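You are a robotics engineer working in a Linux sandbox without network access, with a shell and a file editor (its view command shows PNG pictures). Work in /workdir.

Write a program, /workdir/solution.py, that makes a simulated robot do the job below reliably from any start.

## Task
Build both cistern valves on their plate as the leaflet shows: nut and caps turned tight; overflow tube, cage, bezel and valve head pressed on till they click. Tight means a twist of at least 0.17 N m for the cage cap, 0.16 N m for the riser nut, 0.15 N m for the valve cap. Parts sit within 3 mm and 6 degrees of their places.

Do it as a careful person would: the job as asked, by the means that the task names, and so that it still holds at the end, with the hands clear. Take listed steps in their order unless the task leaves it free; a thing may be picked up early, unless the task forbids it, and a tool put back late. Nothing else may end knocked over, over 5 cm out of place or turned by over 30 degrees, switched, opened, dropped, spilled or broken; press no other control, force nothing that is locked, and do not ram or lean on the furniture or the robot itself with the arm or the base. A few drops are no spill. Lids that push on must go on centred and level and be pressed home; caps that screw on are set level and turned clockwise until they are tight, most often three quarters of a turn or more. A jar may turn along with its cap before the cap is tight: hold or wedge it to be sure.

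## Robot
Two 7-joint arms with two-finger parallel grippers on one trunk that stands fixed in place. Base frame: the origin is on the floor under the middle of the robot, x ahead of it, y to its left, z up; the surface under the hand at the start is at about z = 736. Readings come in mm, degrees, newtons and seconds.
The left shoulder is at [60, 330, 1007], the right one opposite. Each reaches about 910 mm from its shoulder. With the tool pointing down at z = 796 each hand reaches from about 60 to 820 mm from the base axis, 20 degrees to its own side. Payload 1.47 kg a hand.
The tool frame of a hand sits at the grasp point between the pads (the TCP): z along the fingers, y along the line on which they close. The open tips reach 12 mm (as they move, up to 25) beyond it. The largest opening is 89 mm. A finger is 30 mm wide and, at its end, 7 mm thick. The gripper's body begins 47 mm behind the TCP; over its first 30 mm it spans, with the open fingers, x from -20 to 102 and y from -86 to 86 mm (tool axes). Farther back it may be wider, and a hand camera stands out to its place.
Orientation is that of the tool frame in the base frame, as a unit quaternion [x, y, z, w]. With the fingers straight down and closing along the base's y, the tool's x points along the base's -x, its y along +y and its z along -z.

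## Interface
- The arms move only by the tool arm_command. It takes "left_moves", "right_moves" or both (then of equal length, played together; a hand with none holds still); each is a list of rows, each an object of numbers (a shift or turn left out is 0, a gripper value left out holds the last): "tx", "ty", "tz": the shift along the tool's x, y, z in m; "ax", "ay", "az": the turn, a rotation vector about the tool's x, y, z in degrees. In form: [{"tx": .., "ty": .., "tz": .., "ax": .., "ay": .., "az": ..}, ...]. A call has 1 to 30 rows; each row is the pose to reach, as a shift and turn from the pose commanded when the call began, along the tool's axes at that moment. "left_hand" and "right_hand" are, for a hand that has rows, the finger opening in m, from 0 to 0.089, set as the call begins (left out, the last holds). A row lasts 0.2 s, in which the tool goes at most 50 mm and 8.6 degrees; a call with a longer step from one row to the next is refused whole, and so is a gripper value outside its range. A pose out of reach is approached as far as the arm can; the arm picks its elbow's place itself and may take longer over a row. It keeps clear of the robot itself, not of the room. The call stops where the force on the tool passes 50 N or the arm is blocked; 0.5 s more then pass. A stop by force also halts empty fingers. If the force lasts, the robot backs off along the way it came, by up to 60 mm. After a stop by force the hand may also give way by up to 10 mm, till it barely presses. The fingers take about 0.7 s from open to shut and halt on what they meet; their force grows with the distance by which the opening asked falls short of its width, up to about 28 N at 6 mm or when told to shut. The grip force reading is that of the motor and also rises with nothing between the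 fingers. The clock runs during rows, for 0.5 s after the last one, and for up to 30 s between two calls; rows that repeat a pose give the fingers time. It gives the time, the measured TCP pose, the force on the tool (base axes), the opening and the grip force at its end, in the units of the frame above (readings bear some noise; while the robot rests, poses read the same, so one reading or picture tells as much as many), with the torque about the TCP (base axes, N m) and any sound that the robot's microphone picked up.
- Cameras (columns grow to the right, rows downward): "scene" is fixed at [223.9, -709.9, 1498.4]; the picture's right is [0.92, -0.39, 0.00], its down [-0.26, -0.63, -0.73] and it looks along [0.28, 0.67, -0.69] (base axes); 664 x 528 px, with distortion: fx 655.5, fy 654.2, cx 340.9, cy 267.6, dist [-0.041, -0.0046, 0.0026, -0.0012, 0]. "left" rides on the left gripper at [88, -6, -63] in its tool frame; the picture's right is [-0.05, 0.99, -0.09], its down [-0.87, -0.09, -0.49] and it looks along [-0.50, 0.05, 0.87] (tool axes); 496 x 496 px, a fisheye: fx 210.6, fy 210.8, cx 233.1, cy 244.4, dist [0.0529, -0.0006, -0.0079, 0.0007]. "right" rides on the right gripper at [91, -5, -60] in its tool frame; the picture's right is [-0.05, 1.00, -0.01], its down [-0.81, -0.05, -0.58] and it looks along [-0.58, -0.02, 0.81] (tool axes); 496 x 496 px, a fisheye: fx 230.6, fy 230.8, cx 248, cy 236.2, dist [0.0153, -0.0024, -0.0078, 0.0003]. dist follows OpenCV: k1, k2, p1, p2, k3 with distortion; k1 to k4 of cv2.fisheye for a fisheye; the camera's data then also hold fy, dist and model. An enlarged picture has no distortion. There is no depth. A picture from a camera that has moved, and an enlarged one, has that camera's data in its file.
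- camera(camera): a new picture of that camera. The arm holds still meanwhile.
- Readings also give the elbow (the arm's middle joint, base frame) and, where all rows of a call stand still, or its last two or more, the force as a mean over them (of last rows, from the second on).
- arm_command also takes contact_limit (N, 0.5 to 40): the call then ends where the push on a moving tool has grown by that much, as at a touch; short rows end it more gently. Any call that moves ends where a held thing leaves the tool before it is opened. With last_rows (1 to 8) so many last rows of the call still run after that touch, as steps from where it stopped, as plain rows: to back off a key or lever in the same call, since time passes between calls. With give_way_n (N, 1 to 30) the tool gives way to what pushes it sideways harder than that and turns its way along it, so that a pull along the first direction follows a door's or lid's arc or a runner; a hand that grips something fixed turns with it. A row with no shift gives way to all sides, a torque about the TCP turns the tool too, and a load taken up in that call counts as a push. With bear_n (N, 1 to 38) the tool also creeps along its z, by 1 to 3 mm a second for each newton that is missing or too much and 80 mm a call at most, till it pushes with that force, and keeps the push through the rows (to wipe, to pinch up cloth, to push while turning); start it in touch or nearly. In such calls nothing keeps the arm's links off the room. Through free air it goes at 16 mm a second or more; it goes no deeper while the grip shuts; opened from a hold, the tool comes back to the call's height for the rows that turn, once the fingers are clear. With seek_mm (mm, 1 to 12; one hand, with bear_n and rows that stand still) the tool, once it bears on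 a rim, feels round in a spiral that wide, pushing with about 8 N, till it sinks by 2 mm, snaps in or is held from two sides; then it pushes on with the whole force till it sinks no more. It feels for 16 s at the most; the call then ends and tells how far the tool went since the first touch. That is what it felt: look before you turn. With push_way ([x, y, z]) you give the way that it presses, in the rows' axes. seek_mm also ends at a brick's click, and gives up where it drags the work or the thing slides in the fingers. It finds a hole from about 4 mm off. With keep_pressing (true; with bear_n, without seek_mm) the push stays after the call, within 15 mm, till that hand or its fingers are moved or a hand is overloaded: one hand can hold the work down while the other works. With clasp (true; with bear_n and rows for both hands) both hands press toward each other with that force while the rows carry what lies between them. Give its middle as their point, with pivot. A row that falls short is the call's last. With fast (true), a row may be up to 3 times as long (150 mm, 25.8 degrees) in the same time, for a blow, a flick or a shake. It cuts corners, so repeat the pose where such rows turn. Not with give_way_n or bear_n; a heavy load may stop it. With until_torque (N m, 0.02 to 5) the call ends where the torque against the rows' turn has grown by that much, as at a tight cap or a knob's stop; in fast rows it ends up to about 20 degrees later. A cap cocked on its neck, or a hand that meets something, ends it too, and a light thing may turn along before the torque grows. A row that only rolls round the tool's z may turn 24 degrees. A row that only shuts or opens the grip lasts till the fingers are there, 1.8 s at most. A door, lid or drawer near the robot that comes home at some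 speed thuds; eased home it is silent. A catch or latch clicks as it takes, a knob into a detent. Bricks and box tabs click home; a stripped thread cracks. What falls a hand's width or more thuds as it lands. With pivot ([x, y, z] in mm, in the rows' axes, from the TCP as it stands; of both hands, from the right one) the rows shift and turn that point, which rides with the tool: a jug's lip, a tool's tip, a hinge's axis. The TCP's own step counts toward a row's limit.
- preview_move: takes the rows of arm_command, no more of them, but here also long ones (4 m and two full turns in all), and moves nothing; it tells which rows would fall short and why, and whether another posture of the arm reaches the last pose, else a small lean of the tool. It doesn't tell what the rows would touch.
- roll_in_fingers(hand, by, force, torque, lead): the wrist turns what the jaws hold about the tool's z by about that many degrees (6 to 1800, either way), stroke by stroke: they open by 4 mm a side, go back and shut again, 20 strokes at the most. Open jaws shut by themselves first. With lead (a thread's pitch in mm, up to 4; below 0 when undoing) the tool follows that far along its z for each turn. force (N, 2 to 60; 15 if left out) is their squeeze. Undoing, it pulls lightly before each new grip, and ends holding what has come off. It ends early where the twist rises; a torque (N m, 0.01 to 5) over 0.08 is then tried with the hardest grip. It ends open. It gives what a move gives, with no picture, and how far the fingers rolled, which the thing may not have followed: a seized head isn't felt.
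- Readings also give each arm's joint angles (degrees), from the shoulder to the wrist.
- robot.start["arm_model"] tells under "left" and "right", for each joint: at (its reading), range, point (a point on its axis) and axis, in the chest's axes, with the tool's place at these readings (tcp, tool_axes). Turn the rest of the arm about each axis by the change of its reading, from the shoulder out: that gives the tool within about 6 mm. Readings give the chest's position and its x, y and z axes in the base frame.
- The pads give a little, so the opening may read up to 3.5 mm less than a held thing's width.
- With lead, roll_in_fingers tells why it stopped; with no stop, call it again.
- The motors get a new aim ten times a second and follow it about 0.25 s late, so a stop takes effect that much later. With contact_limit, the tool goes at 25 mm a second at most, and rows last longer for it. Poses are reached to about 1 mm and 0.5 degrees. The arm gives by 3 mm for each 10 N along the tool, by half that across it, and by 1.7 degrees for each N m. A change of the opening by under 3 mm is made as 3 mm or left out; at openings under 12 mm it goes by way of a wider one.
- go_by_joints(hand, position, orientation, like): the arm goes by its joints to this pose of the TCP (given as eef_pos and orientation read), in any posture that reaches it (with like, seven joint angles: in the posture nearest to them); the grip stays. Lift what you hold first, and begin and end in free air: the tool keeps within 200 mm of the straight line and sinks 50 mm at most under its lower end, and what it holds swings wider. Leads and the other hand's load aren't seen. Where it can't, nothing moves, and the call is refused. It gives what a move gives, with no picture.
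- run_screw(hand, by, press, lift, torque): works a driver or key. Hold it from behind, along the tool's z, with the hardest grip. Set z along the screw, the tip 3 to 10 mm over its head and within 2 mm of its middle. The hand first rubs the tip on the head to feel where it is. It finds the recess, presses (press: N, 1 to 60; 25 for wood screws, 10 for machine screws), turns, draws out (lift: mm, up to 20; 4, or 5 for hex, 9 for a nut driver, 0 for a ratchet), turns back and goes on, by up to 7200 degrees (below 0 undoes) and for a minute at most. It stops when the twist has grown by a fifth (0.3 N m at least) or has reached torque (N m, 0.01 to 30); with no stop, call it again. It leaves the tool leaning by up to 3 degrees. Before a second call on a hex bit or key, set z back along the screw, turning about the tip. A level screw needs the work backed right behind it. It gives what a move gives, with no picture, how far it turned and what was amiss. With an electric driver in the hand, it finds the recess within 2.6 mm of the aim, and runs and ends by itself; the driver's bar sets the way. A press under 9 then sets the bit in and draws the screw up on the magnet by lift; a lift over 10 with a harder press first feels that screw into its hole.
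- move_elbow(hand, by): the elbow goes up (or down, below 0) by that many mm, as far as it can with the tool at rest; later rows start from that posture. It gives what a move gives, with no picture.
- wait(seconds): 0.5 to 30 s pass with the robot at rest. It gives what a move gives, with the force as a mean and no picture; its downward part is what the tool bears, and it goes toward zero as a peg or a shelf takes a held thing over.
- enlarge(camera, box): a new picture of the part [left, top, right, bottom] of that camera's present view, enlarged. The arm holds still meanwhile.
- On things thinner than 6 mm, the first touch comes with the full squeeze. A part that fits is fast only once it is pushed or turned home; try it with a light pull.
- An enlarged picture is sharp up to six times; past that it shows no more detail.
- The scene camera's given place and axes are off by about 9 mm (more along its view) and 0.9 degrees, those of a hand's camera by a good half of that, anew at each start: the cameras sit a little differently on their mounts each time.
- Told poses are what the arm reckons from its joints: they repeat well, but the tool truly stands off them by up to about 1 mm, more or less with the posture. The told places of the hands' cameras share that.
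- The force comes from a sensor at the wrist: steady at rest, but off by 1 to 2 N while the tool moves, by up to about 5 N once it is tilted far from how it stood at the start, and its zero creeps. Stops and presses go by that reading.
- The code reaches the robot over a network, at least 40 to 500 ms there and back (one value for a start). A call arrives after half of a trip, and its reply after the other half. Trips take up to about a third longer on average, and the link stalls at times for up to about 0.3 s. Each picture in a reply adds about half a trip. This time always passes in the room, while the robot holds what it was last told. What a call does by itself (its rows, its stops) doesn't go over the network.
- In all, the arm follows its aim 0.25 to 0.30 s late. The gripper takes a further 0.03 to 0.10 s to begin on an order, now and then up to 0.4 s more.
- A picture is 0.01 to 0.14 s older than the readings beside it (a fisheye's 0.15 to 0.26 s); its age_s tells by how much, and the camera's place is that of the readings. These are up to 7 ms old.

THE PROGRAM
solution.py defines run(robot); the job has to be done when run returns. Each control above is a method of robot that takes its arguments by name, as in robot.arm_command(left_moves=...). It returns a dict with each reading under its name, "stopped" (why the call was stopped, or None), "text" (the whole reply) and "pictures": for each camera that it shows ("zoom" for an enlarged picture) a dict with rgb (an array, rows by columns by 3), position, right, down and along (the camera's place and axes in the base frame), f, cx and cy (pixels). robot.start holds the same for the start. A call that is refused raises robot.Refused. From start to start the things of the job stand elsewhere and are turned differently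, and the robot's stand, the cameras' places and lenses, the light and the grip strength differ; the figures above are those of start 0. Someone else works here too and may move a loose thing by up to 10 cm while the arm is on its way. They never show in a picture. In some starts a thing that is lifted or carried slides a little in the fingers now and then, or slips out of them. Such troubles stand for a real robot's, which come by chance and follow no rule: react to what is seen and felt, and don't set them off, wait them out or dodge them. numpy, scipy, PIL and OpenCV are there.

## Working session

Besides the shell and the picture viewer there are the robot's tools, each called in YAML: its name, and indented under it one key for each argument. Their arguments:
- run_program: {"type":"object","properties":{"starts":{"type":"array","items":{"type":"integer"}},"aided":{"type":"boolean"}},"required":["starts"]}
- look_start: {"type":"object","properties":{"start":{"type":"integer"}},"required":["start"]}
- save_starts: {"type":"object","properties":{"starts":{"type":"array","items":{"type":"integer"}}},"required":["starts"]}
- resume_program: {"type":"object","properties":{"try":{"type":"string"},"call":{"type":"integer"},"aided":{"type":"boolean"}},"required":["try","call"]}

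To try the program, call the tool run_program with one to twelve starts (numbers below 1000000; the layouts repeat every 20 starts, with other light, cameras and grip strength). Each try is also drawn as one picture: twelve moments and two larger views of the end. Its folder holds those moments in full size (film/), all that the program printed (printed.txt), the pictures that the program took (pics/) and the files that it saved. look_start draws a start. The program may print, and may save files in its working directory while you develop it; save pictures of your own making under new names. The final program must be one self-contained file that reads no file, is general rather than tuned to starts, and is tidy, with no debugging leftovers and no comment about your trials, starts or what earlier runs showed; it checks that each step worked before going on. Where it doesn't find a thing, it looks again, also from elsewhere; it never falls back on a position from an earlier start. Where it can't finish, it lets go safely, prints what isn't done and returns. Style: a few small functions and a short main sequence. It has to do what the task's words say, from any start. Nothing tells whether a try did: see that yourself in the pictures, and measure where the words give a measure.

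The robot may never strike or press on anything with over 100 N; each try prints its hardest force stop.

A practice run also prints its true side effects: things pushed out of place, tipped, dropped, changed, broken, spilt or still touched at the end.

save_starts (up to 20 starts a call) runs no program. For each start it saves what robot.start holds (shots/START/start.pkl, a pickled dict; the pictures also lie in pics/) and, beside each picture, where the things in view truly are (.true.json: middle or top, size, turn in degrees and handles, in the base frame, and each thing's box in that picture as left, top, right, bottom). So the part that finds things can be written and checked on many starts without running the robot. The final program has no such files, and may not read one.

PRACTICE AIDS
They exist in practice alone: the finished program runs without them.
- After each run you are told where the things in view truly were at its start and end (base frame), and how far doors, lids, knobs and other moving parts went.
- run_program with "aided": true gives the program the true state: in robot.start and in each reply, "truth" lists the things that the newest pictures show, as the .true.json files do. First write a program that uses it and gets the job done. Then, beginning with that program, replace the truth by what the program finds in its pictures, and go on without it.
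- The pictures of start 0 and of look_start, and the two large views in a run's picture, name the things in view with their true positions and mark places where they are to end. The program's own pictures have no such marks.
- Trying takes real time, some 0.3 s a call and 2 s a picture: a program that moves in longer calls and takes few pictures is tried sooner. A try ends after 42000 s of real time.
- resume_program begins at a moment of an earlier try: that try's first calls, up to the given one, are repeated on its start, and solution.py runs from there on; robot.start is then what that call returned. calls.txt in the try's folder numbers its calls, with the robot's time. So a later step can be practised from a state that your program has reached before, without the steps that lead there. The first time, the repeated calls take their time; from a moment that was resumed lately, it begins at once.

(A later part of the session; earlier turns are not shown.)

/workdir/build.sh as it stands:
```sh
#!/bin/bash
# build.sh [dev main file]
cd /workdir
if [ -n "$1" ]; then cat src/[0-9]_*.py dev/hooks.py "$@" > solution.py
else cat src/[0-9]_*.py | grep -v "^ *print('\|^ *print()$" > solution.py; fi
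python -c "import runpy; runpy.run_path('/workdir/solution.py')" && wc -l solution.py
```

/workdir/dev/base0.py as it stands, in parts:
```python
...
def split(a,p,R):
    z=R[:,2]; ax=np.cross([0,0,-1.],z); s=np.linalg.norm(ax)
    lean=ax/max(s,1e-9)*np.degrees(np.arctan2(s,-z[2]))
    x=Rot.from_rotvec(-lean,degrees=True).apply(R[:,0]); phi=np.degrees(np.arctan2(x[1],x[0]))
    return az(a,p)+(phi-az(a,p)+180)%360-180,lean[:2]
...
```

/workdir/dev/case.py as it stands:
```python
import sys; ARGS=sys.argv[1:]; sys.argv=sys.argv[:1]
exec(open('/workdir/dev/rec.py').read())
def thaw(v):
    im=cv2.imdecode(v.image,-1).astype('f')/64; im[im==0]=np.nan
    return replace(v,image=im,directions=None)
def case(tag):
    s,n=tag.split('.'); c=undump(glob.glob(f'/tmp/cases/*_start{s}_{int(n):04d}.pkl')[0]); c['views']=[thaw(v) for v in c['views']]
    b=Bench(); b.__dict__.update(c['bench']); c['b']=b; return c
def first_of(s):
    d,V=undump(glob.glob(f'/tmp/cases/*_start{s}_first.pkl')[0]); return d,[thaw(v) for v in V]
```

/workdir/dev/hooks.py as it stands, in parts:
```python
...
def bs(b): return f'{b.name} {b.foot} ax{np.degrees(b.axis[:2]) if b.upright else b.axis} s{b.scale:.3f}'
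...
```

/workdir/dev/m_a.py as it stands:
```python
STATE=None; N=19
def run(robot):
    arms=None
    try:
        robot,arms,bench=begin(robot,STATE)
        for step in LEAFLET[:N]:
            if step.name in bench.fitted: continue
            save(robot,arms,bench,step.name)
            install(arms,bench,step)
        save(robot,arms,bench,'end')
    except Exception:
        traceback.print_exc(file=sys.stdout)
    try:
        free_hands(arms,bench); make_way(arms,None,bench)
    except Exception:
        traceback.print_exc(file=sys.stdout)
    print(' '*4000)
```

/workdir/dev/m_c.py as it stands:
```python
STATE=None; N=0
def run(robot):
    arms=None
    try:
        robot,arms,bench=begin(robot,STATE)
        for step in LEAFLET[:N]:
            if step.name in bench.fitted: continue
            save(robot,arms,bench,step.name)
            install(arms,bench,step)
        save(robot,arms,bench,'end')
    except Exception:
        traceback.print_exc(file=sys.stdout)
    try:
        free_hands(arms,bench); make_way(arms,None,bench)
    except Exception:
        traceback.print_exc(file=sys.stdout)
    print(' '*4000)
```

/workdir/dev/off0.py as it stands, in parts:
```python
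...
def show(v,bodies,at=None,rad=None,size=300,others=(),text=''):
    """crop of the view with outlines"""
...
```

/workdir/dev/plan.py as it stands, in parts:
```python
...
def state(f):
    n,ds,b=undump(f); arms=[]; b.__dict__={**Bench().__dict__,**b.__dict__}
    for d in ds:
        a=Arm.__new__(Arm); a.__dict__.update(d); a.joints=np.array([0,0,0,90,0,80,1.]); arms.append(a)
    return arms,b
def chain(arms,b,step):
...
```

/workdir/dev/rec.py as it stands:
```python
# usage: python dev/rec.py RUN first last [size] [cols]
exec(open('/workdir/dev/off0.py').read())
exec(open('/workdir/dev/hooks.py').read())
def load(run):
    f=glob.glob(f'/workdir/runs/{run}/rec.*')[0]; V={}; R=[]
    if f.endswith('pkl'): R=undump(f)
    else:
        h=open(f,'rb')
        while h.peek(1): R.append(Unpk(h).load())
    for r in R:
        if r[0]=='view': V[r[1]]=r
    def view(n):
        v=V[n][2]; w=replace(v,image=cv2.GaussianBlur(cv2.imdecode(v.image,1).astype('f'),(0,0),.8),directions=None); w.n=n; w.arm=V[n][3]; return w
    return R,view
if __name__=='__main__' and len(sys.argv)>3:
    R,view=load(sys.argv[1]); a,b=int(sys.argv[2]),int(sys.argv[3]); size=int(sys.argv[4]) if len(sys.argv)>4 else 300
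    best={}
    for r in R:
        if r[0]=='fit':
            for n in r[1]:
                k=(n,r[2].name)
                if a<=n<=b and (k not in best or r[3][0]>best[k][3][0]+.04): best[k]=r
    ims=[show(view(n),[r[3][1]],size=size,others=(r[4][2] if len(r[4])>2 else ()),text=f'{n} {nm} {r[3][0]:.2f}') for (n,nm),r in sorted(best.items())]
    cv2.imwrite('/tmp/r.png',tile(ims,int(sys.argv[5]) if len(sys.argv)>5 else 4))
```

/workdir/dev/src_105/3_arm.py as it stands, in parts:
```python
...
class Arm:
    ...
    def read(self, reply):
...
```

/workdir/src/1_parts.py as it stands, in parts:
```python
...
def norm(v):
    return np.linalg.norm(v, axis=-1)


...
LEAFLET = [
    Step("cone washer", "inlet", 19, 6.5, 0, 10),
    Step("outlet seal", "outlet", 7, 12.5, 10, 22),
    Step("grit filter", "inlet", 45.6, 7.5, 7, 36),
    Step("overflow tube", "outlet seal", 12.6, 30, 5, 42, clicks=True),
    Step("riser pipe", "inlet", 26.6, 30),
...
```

run_program:
  starts: [152,153,154,155,156,157,158,159,160,161,170,171]
  aided: false

```text
start 152: the program ran to its end; ended at 2457 s after 1549 calls; force stops 1, the hardest at 50 N; side effects: none; picture: runs/106_start152/film.png
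truly, at the start (base frame, mm): outlet seal middle [634.0, 478.0, 749.0], turned -86.0 degrees; half flush float middle [628.0, -196.0, 753.0], turned -120.0 degrees; float spacer middle [289.0, 360.0, 749.0], turned 113.0 degrees; full flush float middle [661.0, -356.0, 749.0], turned -156.0 degrees; ring button middle [413.0, 517.0, 752.0], turned -15.0 degrees; centre button middle [436.0, 387.0, 753.0], turned -49.0 degrees; cone washer middle [388.0, -162.0, 744.0], turned 156.0 degrees; grit filter middle [523.0, -306.0, 751.0], turned 47.0 degrees; riser pipe middle [325.0, -23.0, 785.0], turned 18.0 degrees; float stop middle [315.0, -190.0, 747.0], turned -161.0 degrees; fill float middle [502.0, 330.0, 760.0], turned -168.0 degrees; diaphragm middle [310.0, 23.0, 748.0], turned 179.0 degrees; overflow tube middle [295.0, 492.0, 757.0], turned 127.0 degrees; valve cage middle [605.0, 340.0, 799.0], turned -89.0 degrees; cage cap middle [737.0, -213.0, 752.0], turned -20.0 degrees; button bezel middle [351.0, -291.0, 755.0], turned 166.0 degrees
truly, at the end (base frame, mm): outlet seal middle [469.0, 84.0, 766.0], turned -132.0 degrees; half flush float middle [469.0, 84.0, 804.0], turned -30.0 degrees; float spacer middle [469.0, 84.0, 825.0], turned 39.0 degrees; full flush float middle [469.0, 84.0, 842.0], turned -111.0 degrees; ring button middle [469.0, 84.0, 905.0], turned -16.0 degrees; centre button middle [469.0, 84.0, 906.0], turned -91.0 degrees; cone washer middle [481.0, -39.0, 773.0], turned -178.0 degrees; grit filter middle [481.0, -39.0, 806.0], turned 77.0 degrees; riser pipe middle [481.0, -40.0, 821.0], turned 1.0 degrees; float stop middle [481.0, -40.0, 791.0], turned -117.0 degrees; fill float middle [481.0, -40.0, 818.0], turned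 -154.0 degrees; diaphragm middle [481.0, -41.0, 881.0], turned -166.0 degrees; overflow tube middle [469.0, 84.0, 815.0], turned 179.0 degrees; valve cage middle [469.0, 84.0, 818.0], turned -119.0 degrees; cage cap middle [469.0, 84.0, 877.0], turned 37.0 degrees; button bezel middle [469.0, 84.0, 894.0], turned -102.0 degrees
At the riser nut: the right hand did not get to the riser nut.
The riser nut is tight at 0.38 N m.
The cage cap is tight at 0.60 N m.
The valve cap is tight at 0.39 N m.

start 153: the program ran to its end; ended at 2274 s after 1666 calls; force stops 0; side effects: none; picture: runs/106_start153/film.png
truly, at the start (base frame, mm): outlet seal middle [427.0, 210.0, 750.0], turned 156.0 degrees; half flush float middle [562.0, 496.0, 753.0], turned 74.0 degrees; float spacer middle [595.0, 549.0, 750.0], turned 18.0 degrees; full flush float middle [394.0, 396.0, 750.0], turned -87.0 degrees; ring button middle [448.0, -235.0, 752.0], turned -2.0 degrees; centre button middle [311.0, 474.0, 754.0], turned 88.0 degrees; cone washer middle [442.0, 18.0, 745.0], turned -168.0 degrees; grit filter middle [608.0, 220.0, 752.0], turned 37.0 degrees; riser pipe middle [590.0, -111.0, 786.0], turned -3.0 degrees; float stop middle [412.0, -104.0, 748.0], turned 103.0 degrees; fill float middle [499.0, -130.0, 761.0], turned -16.0 degrees; diaphragm middle [424.0, 324.0, 749.0], turned -123.0 degrees; overflow tube middle [672.0, 97.0, 758.0], turned 14.0 degrees; valve cage middle [715.0, 470.0, 774.0], turned 47.0 degrees; cage cap middle [667.0, -242.0, 753.0], turned 68.0 degrees; button bezel middle [536.0, 333.0, 755.0], turned 133.0 degrees
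truly, at the end (base frame, mm): outlet seal middle [551.0, 164.0, 767.0], turned 140.0 degrees; half flush float middle [551.0, 165.0, 805.0], turned 14.0 degrees; float spacer middle [552.0, 165.0, 826.0], turned 4.0 degrees; full flush float middle [550.0, 164.0, 843.0], turned -72.0 degrees; ring button middle [551.0, 165.0, 905.0], turned 42.0 degrees; centre button middle [550.0, 165.0, 907.0], turned 41.0 degrees; cone washer middle [565.0, 43.0, 774.0], turned -161.0 degrees; grit filter middle [565.0, 42.0, 807.0], turned 22.0 degrees; riser pipe middle [565.0, 42.0, 822.0], turned 11.0 degrees; float stop middle [564.0, 42.0, 792.0], turned 150.0 degrees; fill float middle [565.0, 42.0, 818.0], turned -2.0 degrees; diaphragm middle [565.0, 42.0, 880.0], turned -154.0 degrees; overflow tube middle [551.0, 164.0, 815.0], turned -162.0 degrees; valve cage middle [551.0, 165.0, 818.0], turned 58.0 degrees; cage cap middle [551.0, 165.0, 878.0], turned -33.0 degrees; button bezel middle [551.0, 165.0, 895.0], turned 117.0 degrees
The riser nut is tight at 0.56 N m.
At the cage cap: a snap fit came loose.
At the cage cap: a snap fit came loose.
The cage cap is tight at 0.38 N m.
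The valve cap is tight at 0.39 N m.

start 154: the program ran to its end; ended at 2759 s after 1579 calls; force stops 0; side effects: none; picture: runs/106_start154/film.png
truly, at the start (base frame, mm): outlet seal middle [602.0, -147.0, 756.0], turned 71.0 degrees; half flush float middle [595.0, 196.0, 760.0], turned 45.0 degrees; float spacer middle [420.0, -262.0, 756.0], turned -125.0 degrees; full flush float middle [318.0, -292.0, 756.0], turned -40.0 degrees; ring button middle [340.0, -110.0, 759.0], turned -8.0 degrees; centre button middle [551.0, -267.0, 761.0], turned 164.0 degrees; cone washer middle [441.0, -98.0, 752.0], turned 80.0 degrees; grit filter middle [288.0, -457.0, 758.0], turned -88.0 degrees; riser pipe middle [617.0, -345.0, 793.0], turned -54.0 degrees; float stop middle [503.0, 65.0, 754.0], turned 92.0 degrees; fill float middle [309.0, -361.0, 768.0], turned 166.0 degrees; diaphragm middle [511.0, 243.0, 755.0], turned 114.0 degrees; overflow tube middle [442.0, 260.0, 764.0], turned 180.0 degrees; valve cage middle [512.0, 429.0, 781.0], turned 24.0 degrees; cage cap middle [360.0, 337.0, 760.0], turned 123.0 degrees; button bezel middle [408.0, -561.0, 762.0], turned -133.0 degrees
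truly, at the end (base frame, mm): outlet seal middle [519.0, -40.0, 774.0], turned 98.0 degrees; half flush float middle [519.0, -39.0, 812.0], turned 15.0 degrees; float spacer middle [519.0, -40.0, 832.0], turned 175.0 degrees; full flush float middle [519.0, -39.0, 849.0], turned -85.0 degrees; ring button middle [520.0, -40.0, 912.0], turned -8.0 degrees; centre button middle [520.0, -40.0, 913.0], turned -93.0 degrees; cone washer middle [509.0, -163.0, 780.0], turned 90.0 degrees; riser pipe middle [508.0, -163.0, 829.0], turned -38.0 degrees; float stop middle [508.0, -164.0, 798.0], turned 32.0 degrees; fill float middle [509.0, -163.0, 825.0], turned -58.0 degrees; diaphragm middle [508.0, -163.0, 887.0], turned 83.0 degrees; overflow tube middle [519.0, -40.0, 822.0], turned 43.0 degrees; valve cage middle [519.0, -40.0, 825.0], turned 121.0 degrees; cage cap middle [519.0, -40.0, 885.0], turned -177.0 degrees; button bezel middle [519.0, -40.0, 901.0], turned -73.0 degrees; riser nut middle [509.0, -164.0, 780.0], turned -97.0 degrees
At the outlet seal: the outlet seal is not where it was.
The riser nut is tight at 0.65 N m.
The cage cap is tight at 0.41 N m.
The valve cap is tight at 0.37 N m.

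start 155: the program ran to its end; ended at 3039 s after 1751 calls; force stops 0; side effects: none; picture: runs/106_start155/film.png
truly, at the start (base frame, mm): outlet seal middle [568.0, -288.0, 756.0], turned -83.0 degrees; half flush float middle [690.0, 582.0, 760.0], turned 0.0 degrees; float spacer middle [437.0, -20.0, 756.0], turned 2.0 degrees; full flush float middle [421.0, 110.0, 756.0], turned 158.0 degrees; ring button middle [484.0, 356.0, 759.0], turned 59.0 degrees; centre button middle [793.0, 349.0, 760.0], turned 55.0 degrees; cone washer middle [520.0, -213.0, 751.0], turned 30.0 degrees; grit filter middle [617.0, -133.0, 758.0], turned 69.0 degrees; riser pipe middle [737.0, -199.0, 793.0], turned -159.0 degrees; float stop middle [453.0, -366.0, 754.0], turned 150.0 degrees; fill float middle [710.0, 108.0, 767.0], turned 175.0 degrees; diaphragm middle [774.0, 5.0, 755.0], turned 5.0 degrees; overflow tube middle [441.0, 459.0, 764.0], turned -120.0 degrees; valve cage middle [849.0, 507.0, 781.0], turned -27.0 degrees; cage cap middle [500.0, 86.0, 759.0], turned -157.0 degrees; button bezel middle [605.0, 349.0, 762.0], turned 22.0 degrees
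truly, at the end (base frame, mm): outlet seal middle [611.0, 154.0, 773.0], turned -34.0 degrees; half flush float middle [610.0, 154.0, 812.0], turned -46.0 degrees; float spacer middle [611.0, 153.0, 834.0], turned 16.0 degrees; full flush float middle [610.0, 154.0, 851.0], turned 173.0 degrees; ring button middle [611.0, 153.0, 916.0], turned 42.0 degrees; centre button middle [611.0, 154.0, 917.0], turned 33.0 degrees; cone washer middle [612.0, 26.0, 780.0], turned 110.0 degrees; grit filter middle [611.0, 26.0, 815.0], turned 84.0 degrees; riser pipe middle [611.0, 26.0, 830.0], turned -114.0 degrees; float stop middle [611.0, 26.0, 799.0], turned -163.0 degrees; fill float middle [611.0, 26.0, 826.0], turned 130.0 degrees; overflow tube middle [611.0, 154.0, 823.0], turned 50.0 degrees; valve cage middle [610.0, 153.0, 826.0], turned 57.0 degrees; cage cap middle [610.0, 153.0, 888.0], turned -23.0 degrees; button bezel middle [610.0, 153.0, 905.0], turned 6.0 degrees; riser nut middle [611.0, 26.0, 780.0], turned -103.0 degrees
The riser nut is tight at 0.37 N m.
At the cage cap: a snap fit came loose.
The cage cap is tight at 0.40 N m.
The valve cap is tight at 0.56 N m.

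start 156: the program ran to its end; ended at 2457 s after 1618 calls; force stops 0; side effects: none; picture: runs/106_start156/film.png
truly, at the start (base frame, mm): outlet seal middle [450.0, -374.0, 747.0], turned -167.0 degrees; half flush float middle [461.0, -79.0, 751.0], turned -86.0 degrees; float spacer middle [575.0, -367.0, 747.0], turned 110.0 degrees; full flush float middle [430.0, -267.0, 747.0], turned 47.0 degrees; ring button middle [435.0, 138.0, 750.0], turned 47.0 degrees; centre button middle [550.0, -498.0, 752.0], turned -42.0 degrees; cone washer middle [720.0, -257.0, 741.0], turned 89.0 degrees; grit filter middle [455.0, 45.0, 749.0], turned -131.0 degrees; riser pipe middle [369.0, -208.0, 786.0], turned -118.0 degrees; float stop middle [644.0, -270.0, 745.0], turned -119.0 degrees; fill float middle [687.0, -68.0, 759.0], turned -148.0 degrees; diaphragm middle [475.0, 225.0, 746.0], turned -31.0 degrees; overflow tube middle [855.0, 237.0, 755.0], turned -34.0 degrees; valve cage middle [710.0, 194.0, 773.0], turned 88.0 degrees; cage cap middle [468.0, 371.0, 750.0], turned 28.0 degrees; button bezel middle [551.0, 248.0, 753.0], turned 105.0 degrees
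truly, at the end (base frame, mm): outlet seal middle [570.0, -30.0, 765.0], turned -105.0 degrees; half flush float middle [570.0, -30.0, 807.0], turned -41.0 degrees; float spacer middle [570.0, -31.0, 830.0], turned 139.0 degrees; full flush float middle [570.0, -31.0, 848.0], turned 77.0 degrees; ring button middle [570.0, -30.0, 917.0], turned 48.0 degrees; centre button middle [571.0, -31.0, 919.0], turned 71.0 degrees; cone washer middle [557.0, -166.0, 773.0], turned -58.0 degrees; grit filter middle [556.0, -166.0, 809.0], turned -131.0 degrees; riser pipe middle [557.0, -166.0, 826.0], turned -117.0 degrees; float stop middle [557.0, -166.0, 793.0], turned -45.0 degrees; fill float middle [557.0, -166.0, 822.0], turned -74.0 degrees; diaphragm middle [557.0, -166.0, 889.0], turned -32.0 degrees; overflow tube middle [570.0, -30.0, 819.0], turned -13.0 degrees; valve cage middle [570.0, -31.0, 822.0], turned 34.0 degrees; cage cap middle [570.0, -31.0, 887.0], turned 91.0 degrees; button bezel middle [570.0, -31.0, 905.0], turned 49.0 degrees
The riser nut is tight at 0.41 N m.
The cage cap is tight at 0.53 N m.
The valve cap is tight at 0.48 N m.

start 157: the program ran to its end; ended at 2750 s after 1749 calls; force stops 0; side effects: none; picture: runs/106_start157/film.png
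truly, at the start (base frame, mm): outlet seal middle [506.0, 224.0, 759.0], turned -142.0 degrees; half flush float middle [403.0, -168.0, 763.0], turned 96.0 degrees; float spacer middle [325.0, 458.0, 759.0], turned 171.0 degrees; full flush float middle [404.0, 96.0, 759.0], turned 57.0 degrees; ring button middle [427.0, -49.0, 762.0], turned -150.0 degrees; centre button middle [683.0, 386.0, 764.0], turned 21.0 degrees; cone washer middle [538.0, -133.0, 754.0], turned 175.0 degrees; grit filter middle [516.0, -243.0, 761.0], turned 165.0 degrees; riser pipe middle [452.0, -259.0, 799.0], turned 37.0 degrees; float stop middle [610.0, -103.0, 757.0], turned 71.0 degrees; fill float middle [618.0, 68.0, 771.0], turned 131.0 degrees; diaphragm middle [460.0, -147.0, 758.0], turned -81.0 degrees; overflow tube middle [629.0, 320.0, 767.0], turned 115.0 degrees; valve cage middle [509.0, 373.0, 786.0], turned -152.0 degrees; cage cap middle [327.0, 325.0, 763.0], turned 127.0 degrees; button bezel middle [677.0, -214.0, 765.0], turned -66.0 degrees
truly, at the end (base frame, mm): outlet seal middle [523.0, 114.0, 778.0], turned -83.0 degrees; half flush float middle [523.0, 114.0, 819.0], turned 111.0 degrees; float spacer middle [523.0, 114.0, 842.0], turned 111.0 degrees; full flush float middle [523.0, 114.0, 861.0], turned -78.0 degrees; ring button middle [522.0, 114.0, 929.0], turned 0.0 degrees; centre button middle [523.0, 114.0, 931.0], turned -23.0 degrees; cone washer middle [523.0, -22.0, 785.0], turned -147.0 degrees; grit filter middle [522.0, -22.0, 822.0], turned -180.0 degrees; riser pipe middle [522.0, -21.0, 838.0], turned 67.0 degrees; float stop middle [522.0, -21.0, 805.0], turned 144.0 degrees; fill float middle [522.0, -22.0, 834.0], turned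 97.0 degrees; diaphragm middle [522.0, -21.0, 901.0], turned -34.0 degrees; overflow tube middle [523.0, 114.0, 831.0], turned 74.0 degrees; valve cage middle [523.0, 114.0, 834.0], turned 38.0 degrees; cage cap middle [523.0, 114.0, 899.0], turned 126.0 degrees; button bezel middle [523.0, 114.0, 918.0], turned 39.0 degrees
The riser nut is tight at 0.54 N m.
The cage cap is tight at 0.41 N m.
At the button bezel: the right arm, on its way, stopped in row 11 (right hand): the held thing left the tool; the commanded pose is now the measured one.
The valve cap is tight at 0.70 N m.

start 158: the program did not end by itself; ended at 110 s after 109 calls; force stops 0; side effects: none; picture: runs/106_start158/film.png
truly, at the start (base frame, mm): outlet seal middle [748.0, -300.0, 746.0], turned -73.0 degrees; half flush float middle [759.0, 353.0, 750.0], turned -103.0 degrees; float spacer middle [513.0, 415.0, 745.0], turned 160.0 degrees; full flush float middle [381.0, -271.0, 745.0], turned -21.0 degrees; ring button middle [588.0, 376.0, 749.0], turned -23.0 degrees; centre button middle [389.0, 449.0, 750.0], turned -102.0 degrees; cone washer middle [675.0, -87.0, 740.0], turned 53.0 degrees; grit filter middle [409.0, -181.0, 748.0], turned -98.0 degrees; riser pipe middle [610.0, -195.0, 785.0], turned -42.0 degrees; float stop middle [417.0, 315.0, 743.0], turned -104.0 degrees; fill float middle [633.0, -11.0, 758.0], turned -29.0 degrees; diaphragm middle [629.0, 443.0, 744.0], turned -173.0 degrees; overflow tube middle [439.0, 69.0, 754.0], turned -171.0 degrees; valve cage middle [506.0, 315.0, 772.0], turned 76.0 degrees; cage cap middle [347.0, -91.0, 749.0], turned -101.0 degrees; button bezel middle [671.0, 88.0, 752.0], turned -118.0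 degrees
truly, at the end (base frame, mm): outlet seal middle [748.0, -300.0, 746.0], turned -73.0 degrees; half flush float middle [759.0, 353.0, 750.0], turned -103.0 degrees; float spacer middle [513.0, 415.0, 745.0], turned 160.0 degrees; full flush float middle [381.0, -271.0, 745.0], turned -21.0 degrees; ring button middle [588.0, 376.0, 749.0], turned -23.0 degrees; centre button middle [389.0, 449.0, 750.0], turned -102.0 degrees; cone washer middle [675.0, -87.0, 740.0], turned 53.0 degrees; grit filter middle [409.0, -181.0, 748.0], turned -98.0 degrees; riser pipe middle [610.0, -195.0, 785.0], turned -42.0 degrees; float stop middle [417.0, 315.0, 743.0], turned -104.0 degrees; fill float middle [633.0, -11.0, 758.0], turned -29.0 degrees; diaphragm middle [629.0, 443.0, 744.0], turned -173.0 degrees; overflow tube middle [439.0, 69.0, 754.0], turned -171.0 degrees; valve cage middle [506.0, 315.0, 772.0], turned 76.0 degrees; cage cap middle [347.0, -91.0, 749.0], turned -101.0 degrees; button bezel middle [671.0, 88.0, 752.0], turned -118.0 degrees

start 159: the program did not end by itself; ended at 1275 s after 784 calls; force stops 0; side effects: none; picture: runs/106_start159/film.png
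truly, at the start (base frame, mm): outlet seal middle [519.0, -384.0, 756.0], turned 39.0 degrees; half flush float middle [410.0, 368.0, 760.0], turned -173.0 degrees; float spacer middle [587.0, -293.0, 756.0], turned 140.0 degrees; full flush float middle [311.0, 397.0, 756.0], turned -23.0 degrees; ring button middle [417.0, -150.0, 759.0], turned 87.0 degrees; centre button middle [327.0, -159.0, 760.0], turned 0.0 degrees; cone washer middle [403.0, 69.0, 752.0], turned 158.0 degrees; grit filter middle [566.0, 48.0, 758.0], turned 110.0 degrees; riser pipe middle [557.0, 113.0, 791.0], turned -151.0 degrees; float stop middle [327.0, 143.0, 754.0], turned 4.0 degrees; fill float middle [356.0, -38.0, 767.0], turned 137.0 degrees; diaphragm middle [393.0, 470.0, 755.0], turned 66.0 degrees; overflow tube middle [474.0, 229.0, 768.0], turned 103.0 degrees; valve cage middle [291.0, 533.0, 780.0], turned -157.0 degrees; cage cap middle [610.0, 358.0, 759.0], turned 164.0 degrees; button bezel middle [645.0, -175.0, 762.0], turned -41.0 degrees
truly, at the end (base frame, mm): outlet seal middle [480.0, 132.0, 773.0], turned 81.0 degrees; half flush float middle [410.0, 368.0, 760.0], turned -173.0 degrees; float spacer middle [587.0, -293.0, 756.0], turned 140.0 degrees; full flush float middle [311.0, 397.0, 756.0], turned -23.0 degrees; ring button middle [417.0, -150.0, 759.0], turned 87.0 degrees; centre button middle [327.0, -159.0, 760.0], turned 0.0 degrees; cone washer middle [490.0, 14.0, 779.0], turned 141.0 degrees; grit filter middle [490.0, 13.0, 812.0], turned 170.0 degrees; riser pipe middle [557.0, 113.0, 791.0], turned -151.0 degrees; float stop middle [327.0, 143.0, 754.0], turned 4.0 degrees; fill float middle [356.0, -38.0, 767.0], turned 137.0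 degrees; diaphragm middle [393.0, 470.0, 755.0], turned 66.0 degrees; overflow tube middle [474.0, 229.0, 768.0], turned 103.0 degrees; valve cage middle [291.0, 533.0, 780.0], turned -157.0 degrees; cage cap middle [610.0, 358.0, 759.0], turned 164.0 degrees; button bezel middle [645.0, -175.0, 762.0], turned -41.0 degrees
At the overflow tube: no way to take the overflow tube.
At the overflow tube: no way to take the overflow tube.
At the overflow tube: no way to take the overflow tube.
At the overflow tube: no way to take the overflow tube.
At the overflow tube: the overflow tube is not where it was.
At the overflow tube: the overflow tube is nowhere to be seen.

start 160: the program ran to its end; ended at 2522 s after 1597 calls; force stops 0; side effects: none; picture: runs/106_start160/film.png
truly, at the start (base frame, mm): outlet seal middle [352.0, 148.0, 744.0], turned 122.0 degrees; half flush float middle [620.0, -9.0, 748.0], turned 7.0 degrees; float spacer middle [576.0, 354.0, 744.0], turned 172.0 degrees; full flush float middle [394.0, -223.0, 744.0], turned 60.0 degrees; ring button middle [315.0, 52.0, 747.0], turned 123.0 degrees; centre button middle [301.0, -100.0, 749.0], turned 153.0 degrees; cone washer middle [451.0, -97.0, 740.0], turned 16.0 degrees; grit filter middle [359.0, -292.0, 746.0], turned -150.0 degrees; riser pipe middle [523.0, -166.0, 780.0], turned 109.0 degrees; float stop middle [584.0, -221.0, 743.0], turned 152.0 degrees; fill float middle [654.0, -328.0, 756.0], turned 61.0 degrees; diaphragm middle [510.0, -295.0, 744.0], turned -111.0 degrees; overflow tube middle [595.0, 94.0, 752.0], turned -25.0 degrees; valve cage middle [611.0, 493.0, 768.0], turned 26.0 degrees; cage cap middle [636.0, 87.0, 748.0],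 turned 171.0 degrees; button bezel middle [498.0, 220.0, 750.0], turned -41.0 degrees
truly, at the end (base frame, mm): outlet seal middle [487.0, 107.0, 761.0], turned 154.0 degrees; half flush float middle [488.0, 107.0, 798.0], turned 7.0 degrees; float spacer middle [487.0, 107.0, 818.0], turned -143.0 degrees; full flush float middle [488.0, 107.0, 835.0], turned 106.0 degrees; ring button middle [487.0, 106.0, 895.0], turned 153.0 degrees; centre button middle [488.0, 106.0, 897.0], turned 153.0 degrees; cone washer middle [501.0, -13.0, 768.0], turned -8.0 degrees; grit filter middle [501.0, -12.0, 800.0], turned -165.0 degrees; riser pipe middle [500.0, -12.0, 814.0], turned 125.0 degrees; float stop middle [500.0, -13.0, 785.0], turned -163.0 degrees; fill float middle [500.0, -12.0, 811.0], turned 151.0 degrees; diaphragm middle [501.0, -12.0, 871.0], turned -79.0 degrees; overflow tube middle [487.0, 107.0, 808.0], turned -16.0 degrees; valve cage middle [488.0, 107.0, 811.0], turned 43.0 degrees; cage cap middle [488.0, 107.0, 869.0], turned -65.0 degrees; button bezel middle [488.0, 107.0, 885.0], turned -161.0 degrees
The riser nut is tight at 0.59 N m.
The cage cap is tight at 0.51 N m.
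The valve cap is tight at 0.57 N m.

start 161: the program ran to its end; ended at 2775 s after 1730 calls; force stops 1, the hardest at 51 N; side effects: none; picture: runs/106_start161/film.png
truly, at the start (base frame, mm): outlet seal middle [369.0, -340.0, 740.0], turned -61.0 degrees; half flush float middle [668.0, -175.0, 744.0], turned 117.0 degrees; float spacer middle [528.0, -521.0, 740.0], turned 84.0 degrees; full flush float middle [597.0, -430.0, 740.0], turned -10.0 degrees; ring button middle [438.0, 221.0, 743.0], turned 143.0 degrees; centre button middle [321.0, -424.0, 744.0], turned 123.0 degrees; cone washer middle [548.0, 130.0, 735.0], turned 42.0 degrees; grit filter middle [707.0, 114.0, 742.0], turned -158.0 degrees; riser pipe middle [472.0, -191.0, 776.0], turned 167.0 degrees; float stop middle [663.0, -92.0, 738.0], turned 174.0 degrees; fill float middle [424.0, 132.0, 751.0], turned -77.0 degrees; diaphragm middle [607.0, -87.0, 739.0], turned 87.0 degrees; overflow tube middle [332.0, 98.0, 748.0], turned 176.0 degrees; valve cage middle [777.0, 219.0, 764.0], turned -137.0 degrees; cage cap middle [385.0, 331.0, 743.0], turned 14.0 degrees; button bezel middle [399.0, -74.0, 745.0], turned 24.0 degrees
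truly, at the end (base frame, mm): outlet seal middle [513.0, 19.0, 757.0], turned -33.0 degrees; half flush float middle [513.0, 20.0, 795.0], turned 13.0 degrees; float spacer middle [513.0, 20.0, 816.0], turned 129.0 degrees; full flush float middle [513.0, 19.0, 834.0], turned 38.0 degrees; ring button middle [513.0, 19.0, 897.0], turned 129.0 degrees; centre button middle [513.0, 19.0, 898.0], turned -117.0 degrees; cone washer middle [505.0, -106.0, 764.0], turned 134.0 degrees; grit filter middle [504.0, -105.0, 797.0], turned 96.0 degrees; riser pipe middle [504.0, -105.0, 813.0], turned 166.0 degrees; float stop middle [504.0, -106.0, 782.0], turned 45.0 degrees; fill float middle [504.0, -105.0, 809.0], turned -152.0 degrees; diaphragm middle [505.0, -106.0, 871.0], turned 112.0 degrees; overflow tube middle [513.0, 19.0, 806.0], turned -7.0 degrees; valve cage middle [513.0, 19.0, 809.0], turned 18.0 degrees; cage cap middle [513.0, 19.0, 869.0], turned -2.0 degrees; button bezel middle [513.0, 19.0, 886.0], turned -80.0 degrees
At the cone washer: the cone washer has slipped.
The riser nut is tight at 0.52 N m.
The cage cap is tight at 0.40 N m.
The valve cap is tight at 0.51 N m.

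start 170: the program ran to its end; ended at 2214 s after 1596 calls; force stops 0; side effects: none; picture: runs/106_start170/film.png
truly, at the start (base frame, mm): outlet seal middle [563.0, 167.0, 742.0], turned 16.0 degrees; half flush float middle [370.0, -270.0, 746.0], turned -14.0 degrees; float spacer middle [404.0, 110.0, 742.0], turned -101.0 degrees; full flush float middle [354.0, -52.0, 742.0], turned -44.0 degrees; ring button middle [300.0, -243.0, 745.0], turned -81.0 degrees; centre button middle [248.0, -513.0, 747.0], turned 99.0 degrees; cone washer middle [427.0, 31.0, 738.0], turned -43.0 degrees; grit filter middle [523.0, -202.0, 744.0], turned -166.0 degrees; riser pipe middle [248.0, -281.0, 778.0], turned -99.0 degrees; float stop middle [318.0, 106.0, 740.0], turned -136.0 degrees; fill float middle [268.0, -386.0, 754.0], turned 114.0 degrees; diaphragm middle [561.0, -481.0, 741.0], turned -126.0 degrees; overflow tube middle [376.0, 282.0, 750.0], turned 138.0 degrees; valve cage middle [709.0, 197.0, 766.0], turned 41.0 degrees; cage cap middle [607.0, -36.0, 746.0], turned 145.0 degrees; button bezel middle [324.0, -139.0, 748.0], turned -134.0 degrees
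truly, at the end (base frame, mm): outlet seal middle [470.0, -62.0, 759.0], turned -90.0 degrees; half flush float middle [470.0, -63.0, 797.0], turned 16.0 degrees; float spacer middle [470.0, -62.0, 817.0], turned -116.0 degrees; full flush float middle [470.0, -62.0, 834.0], turned -44.0 degrees; ring button middle [470.0, -63.0, 896.0], turned -95.0 degrees; centre button middle [471.0, -64.0, 898.0], turned -139.0 degrees; cone washer middle [458.0, -184.0, 766.0], turned -5.0 degrees; grit filter middle [459.0, -185.0, 799.0], turned -167.0 degrees; riser pipe middle [458.0, -185.0, 814.0], turned -101.0 degrees; float stop middle [459.0, -185.0, 784.0], turned -152.0 degrees; fill float middle [458.0, -185.0, 810.0], turned -157.0 degrees; diaphragm middle [459.0, -184.0, 872.0], turned -82.0 degrees; overflow tube middle [470.0, -62.0, 807.0], turned 32.0 degrees; valve cage middle [470.0, -63.0, 810.0], turned 76.0 degrees; cage cap middle [470.0, -63.0, 869.0], turned 71.0 degrees; button bezel middle [470.0, -63.0, 886.0], turned -164.0 degrees
The riser nut is tight at 0.43 N m.
At the valve cage: the right arm, on its way, stopped in row 5 (right hand): the held thing left the tool; the commanded pose is now the measured one.
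The cage cap is tight at 0.43 N m.
The valve cap is tight at 0.62 N m.

start 171: the program ran to its end; ended at 2792 s after 1709 calls; force stops 0; side effects: none; picture: runs/106_start171/film.png
truly, at the start (base frame, mm): outlet seal middle [624.0, -248.0, 743.0], turned 52.0 degrees; half flush float middle [734.0, -292.0, 747.0], turned -180.0 degrees; float spacer middle [481.0, -298.0, 743.0], turned 149.0 degrees; full flush float middle [721.0, 165.0, 742.0], turned -80.0 degrees; ring button middle [483.0, 307.0, 746.0], turned 101.0 degrees; centre button middle [693.0, 300.0, 747.0], turned -57.0 degrees; cone washer middle [516.0, -39.0, 738.0], turned 32.0 degrees; grit filter middle [700.0, -51.0, 745.0], turned 26.0 degrees; riser pipe middle [741.0, -115.0, 780.0], turned -112.0 degrees; float stop middle [435.0, -379.0, 741.0], turned -82.0 degrees; fill float middle [416.0, -446.0, 754.0], turned 95.0 degrees; diaphragm middle [812.0, 395.0, 742.0], turned 98.0 degrees; overflow tube middle [505.0, 31.0, 751.0], turned 131.0 degrees; valve cage middle [889.0, 180.0, 768.0], turned -78.0 degrees; cage cap middle [567.0, 233.0, 746.0], turned -138.0 degrees; button bezel middle [527.0, -96.0, 748.0], turned -168.0 degrees
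truly, at the end (base frame, mm): outlet seal middle [637.0, -28.0, 760.0], turned 7.0 degrees; half flush float middle [637.0, -28.0, 799.0], turned -104.0 degrees; float spacer middle [637.0, -28.0, 821.0], turned 164.0 degrees; full flush float middle [637.0, -28.0, 838.0], turned -81.0 degrees; ring button middle [638.0, -28.0, 903.0], turned -150.0 degrees; centre button middle [638.0, -28.0, 904.0], turned -105.0 degrees; cone washer middle [624.0, -155.0, 767.0], turned -83.0 degrees; riser pipe middle [623.0, -155.0, 817.0], turned -128.0 degrees; float stop middle [623.0, -155.0, 786.0], turned 9.0 degrees; fill float middle [623.0, -155.0, 813.0], turned -145.0 degrees; diaphragm middle [624.0, -155.0, 877.0], turned -14.0 degrees; overflow tube middle [637.0, -28.0, 810.0], turned -36.0 degrees; valve cage middle [637.0, -28.0, 813.0], turned -36.0 degrees; cage cap middle [637.0, -28.0, 875.0], turned 133.0 degrees; button bezel middle [637.0, -28.0, 892.0], turned 57.0 degrees; riser nut middle [623.0, -155.0, 767.0], turned 35.0 degrees
The riser nut is tight at 0.71 N m.
The cage cap is tight at 0.46 N m.
The valve cap is tight at 0.55 N m.
```

View /workdir/runs/106_start159/film.png

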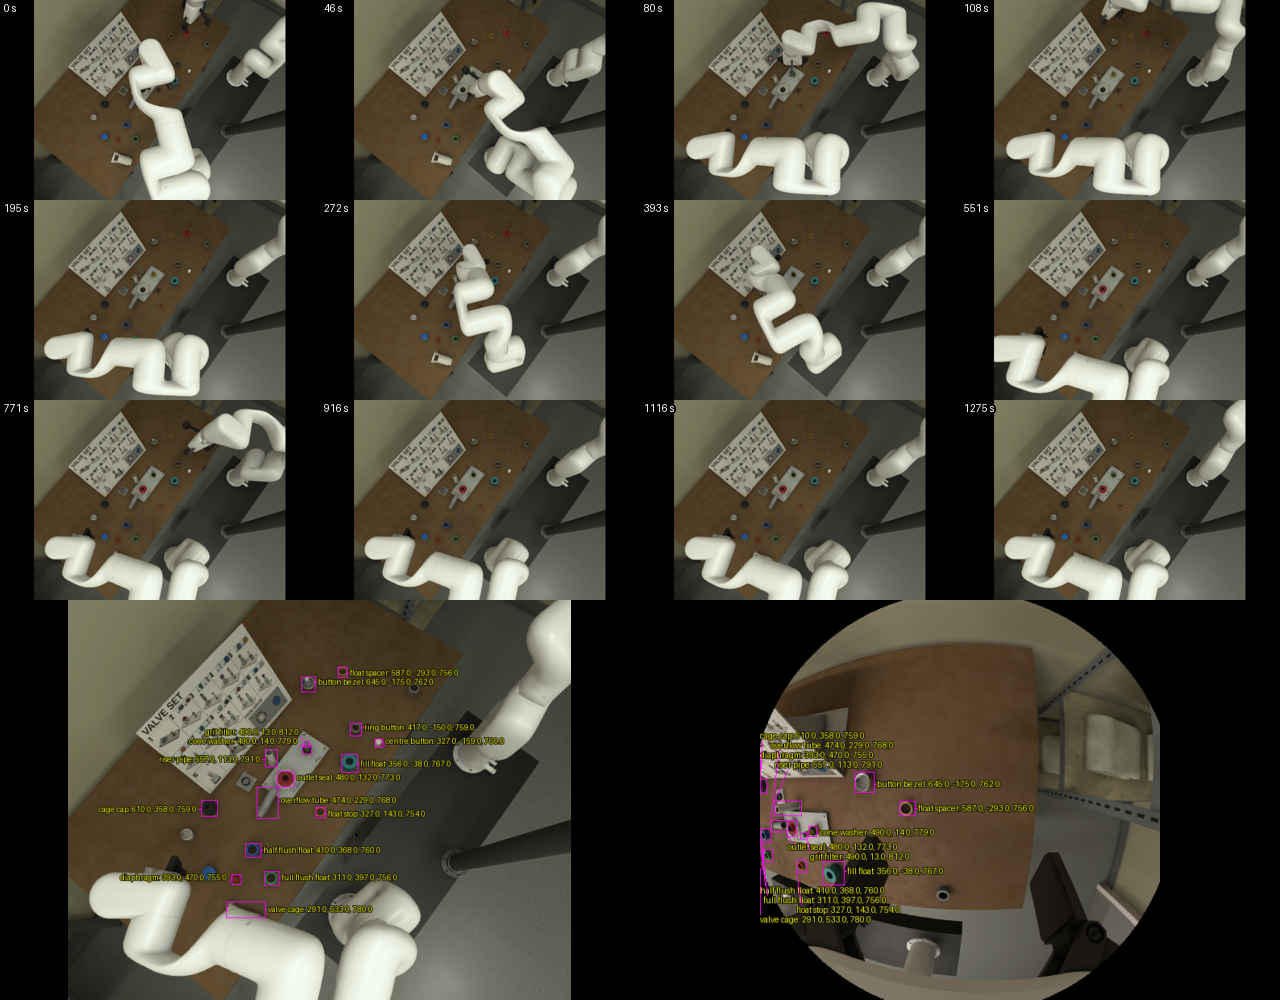

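```bash
cd /workdir && sed 's/N=19/N=3/' dev/m_a.py > dev/m_c.py && ./build.sh dev/m_c.py; free -m
```

```text
1953 solution.py
               total        used        free      shared  buff/cache   available
Mem:            3983         396        3401          13         434        3587
Swap:              0           0           0
```

run_program:
  starts: [159]
  aided: true

```text
start 159: the program ran to its end; ended at 453 s after 318 calls; force stops 0; side effects: none; picture: runs/107_start159/film.png
truly, at the start (base frame, mm): outlet seal middle [519.0, -384.0, 756.0], turned 39.0 degrees; half flush float middle [410.0, 368.0, 760.0], turned -173.0 degrees; float spacer middle [587.0, -293.0, 756.0], turned 140.0 degrees; full flush float middle [311.0, 397.0, 756.0], turned -23.0 degrees; ring button middle [417.0, -150.0, 759.0], turned 87.0 degrees; centre button middle [327.0, -159.0, 760.0], turned 0.0 degrees; cone washer middle [403.0, 69.0, 752.0], turned 158.0 degrees; grit filter middle [566.0, 48.0, 758.0], turned 110.0 degrees; riser pipe middle [557.0, 113.0, 791.0], turned -151.0 degrees; float stop middle [327.0, 143.0, 754.0], turned 4.0 degrees; fill float middle [356.0, -38.0, 767.0], turned 137.0 degrees; diaphragm middle [393.0, 470.0, 755.0], turned 66.0 degrees; overflow tube middle [474.0, 229.0, 768.0], turned 103.0 degrees; valve cage middle [291.0, 533.0, 780.0], turned -157.0 degrees; cage cap middle [610.0, 358.0, 759.0], turned 164.0 degrees; button bezel middle [645.0, -175.0, 762.0], turned -41.0 degrees
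truly, at the end (base frame, mm): outlet seal middle [481.0, 134.0, 773.0], turned 81.0 degrees; half flush float middle [410.0, 368.0, 760.0], turned -173.0 degrees; float spacer middle [587.0, -293.0, 756.0], turned 140.0 degrees; full flush float middle [311.0, 397.0, 756.0], turned -23.0 degrees; ring button middle [417.0, -150.0, 759.0], turned 87.0 degrees; centre button middle [327.0, -159.0, 760.0], turned 0.0 degrees; cone washer middle [490.0, 13.0, 779.0], turned 134.0 degrees; grit filter middle [490.0, 13.0, 812.0], turned 155.0 degrees; riser pipe middle [557.0, 113.0, 791.0], turned -151.0 degrees; float stop middle [327.0, 143.0, 754.0], turned 4.0 degrees; fill float middle [356.0, -38.0, 767.0], turned 137.0 degrees; diaphragm middle [393.0, 470.0, 755.0], turned 66.0 degrees; overflow tube middle [474.0, 229.0, 768.0], turned 103.0 degrees; valve cage middle [291.0, 533.0, 780.0], turned -157.0 degrees; cage cap middle [610.0, 358.0, 759.0], turned 164.0 degrees; button bezel middle [645.0, -175.0, 762.0], turned -41.0 degrees
```

```bash
cd /workdir && ./build.sh; grep -E "^stock|^==|^cal" runs/107_start159/printed.txt; python dev/cases.py 107_start159; cat > /tmp/v.py <<'E'
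__name__='x'
exec(open('/workdir/dev/plan.py').read())
exec(open('/workdir/dev/case.py').read().split('\n',2)[2])
f=sorted(glob.glob('/workdir/runs/107_start159/state*'),key=lambda f:int(re.findall(r'\d+',f)[-1]))[-1]
arms,b=state(f); x=b.loose['overflow tube']; print(bs(x),x.top,x.lowest,b.level)
c=b.clutter[len(b.plate):]; print(c[norm(c-x.middle)<100])
print(chain(arms,b,LEAFLET[3]))
d,V=first_of('159')
near=sorted(V,key=lambda v:norm(v.eye-x.middle))[:3]
cv2.imwrite('/tmp/m.png',np.hstack([show(v,[x],at=x.middle,rad=90,size=420) for v in near]))
E
python /tmp/v.py
```

```text
1815 solution.py
cal left [-0.87  3.16  5.82 -0.34  0.38  0.59] outlet [481.47 133.84 751.2 ] ax[0. 0.] s0.961
cal right [-4.43 -4.15 18.85 -0.19 -0.14 -0.05] outlet [481.7  133.26 751.2 ] ax[0. 0.] s0.961
stock 19 level 740.4 scale 0.961 half flush float [414. 367. 752.]; diaphragm [396. 469. 748.]; full flush float [315. 396. 748.]; cone washer [406.  69. 745.]; fill float [359. -38. 761.]; riser nut [ 357. -396.  753.]; float spacer [ 590. -292.  750.]; valve cap [471. 507. 749.]; valve cage [295. 533. 772.]; valve head [604. 464. 755.]; ring button [ 420. -150.  753.]; riser pipe [560. 113. 784.]; centre button [ 331. -158.  754.]; outlet seal [ 522. -384.  749.]; cage cap [613. 358. 752.]; overflow tube [1016.  -79.  757.]; grit filter [570.  48. 751.]; button bezel [ 648. -174.  754.]; float stop [331. 143. 747.]
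== cone washer at call 129, 190s
== outlet seal at call 206, 292s
== grit filter at call 266, 377s
== end at call 316, 446s
overflow tube [1006.96  -30.57  763.18] ax[ 0.17 -0.98 -0.12] s0.961 [1024.37 -128.18  751.17] 738.4031726909186 740.4348164657569
[[ 973.    -97.5   753.43]
 [ 973.    -93.    753.43]
 [ 973.    -88.5   753.43]
 [ 973.    -84.    753.43]
 [ 973.    -79.5   753.43]
 [ 973.    -75.    753.43]
 [ 973.    -70.5   753.43]
 [ 973.    -66.    753.43]
 [ 973.    -61.5   753.43]
 [ 973.    -57.    753.43]
 [ 973.    -52.5   753.43]
 [ 973.    -48.    753.43]
 [ 973.    -43.5   753.43]
 [ 977.5  -102.    753.43]
 [ 977.5   -97.5   753.43]
 [ 977.5   -93.    753.43]
 [ 977.5   -88.5   753.43]
 [ 977.5   -84.    753.43]
 [ 977.5   -79.5   753.43]
 [ 977.5   -75.    753.43]
 [ 977.5   -70.5   753.43]
 [ 977.5   -66.    753.43]
 [ 977.5   -61.5   753.43]
 [ 977.5   -57.    753.43]
 [ 977.5   -52.5   753.43]
 [ 977.5   -48.    753.43]
 [ 977.5   -43.5   753.43]
 [1018.   -156.    753.43]
 [1018.   -151.5   753.43]
 [1018.   -147.    753.43]
 [1022.5  -178.5   753.43]
 [1022.5  -174.    753.43]
 [1022.5  -169.5   753.43]
 [1022.5  -165.    753.43]
 [1022.5  -160.5   753.43]
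 [1022.5  -156.    753.43]
 [1022.5  -151.5   753.43]
 [1022.5  -147.    753.43]
 [1027.   -178.5   753.43]
 [1027.   -174.    753.43]
 [1027.   -169.5   753.43]
 [1027.   -165.    753.43]
 [1027.   -160.5   753.43]
 [1027.   -156.    753.43]
 [1027.   -151.5   753.43]
 [1027.   -147.    753.43]
 [1031.5  -174.    753.43]
 [1031.5  -169.5   753.43]
 [1031.5  -165.    753.43]
 [1031.5  -160.5   753.43]
 [1031.5  -156.    753.43]
 [1031.5  -151.5   753.43]
 [1031.5  -147.    753.43]
 [1036.   -174.    753.43]
 [1036.   -169.5   753.43]
 [1036.   -165.    753.43]
 [1036.   -160.5   753.43]
 [1036.   -156.    753.43]
 [1036.   -151.5   753.43]
 [1036.   -147.    753.43]]
['NOGRIP']
```

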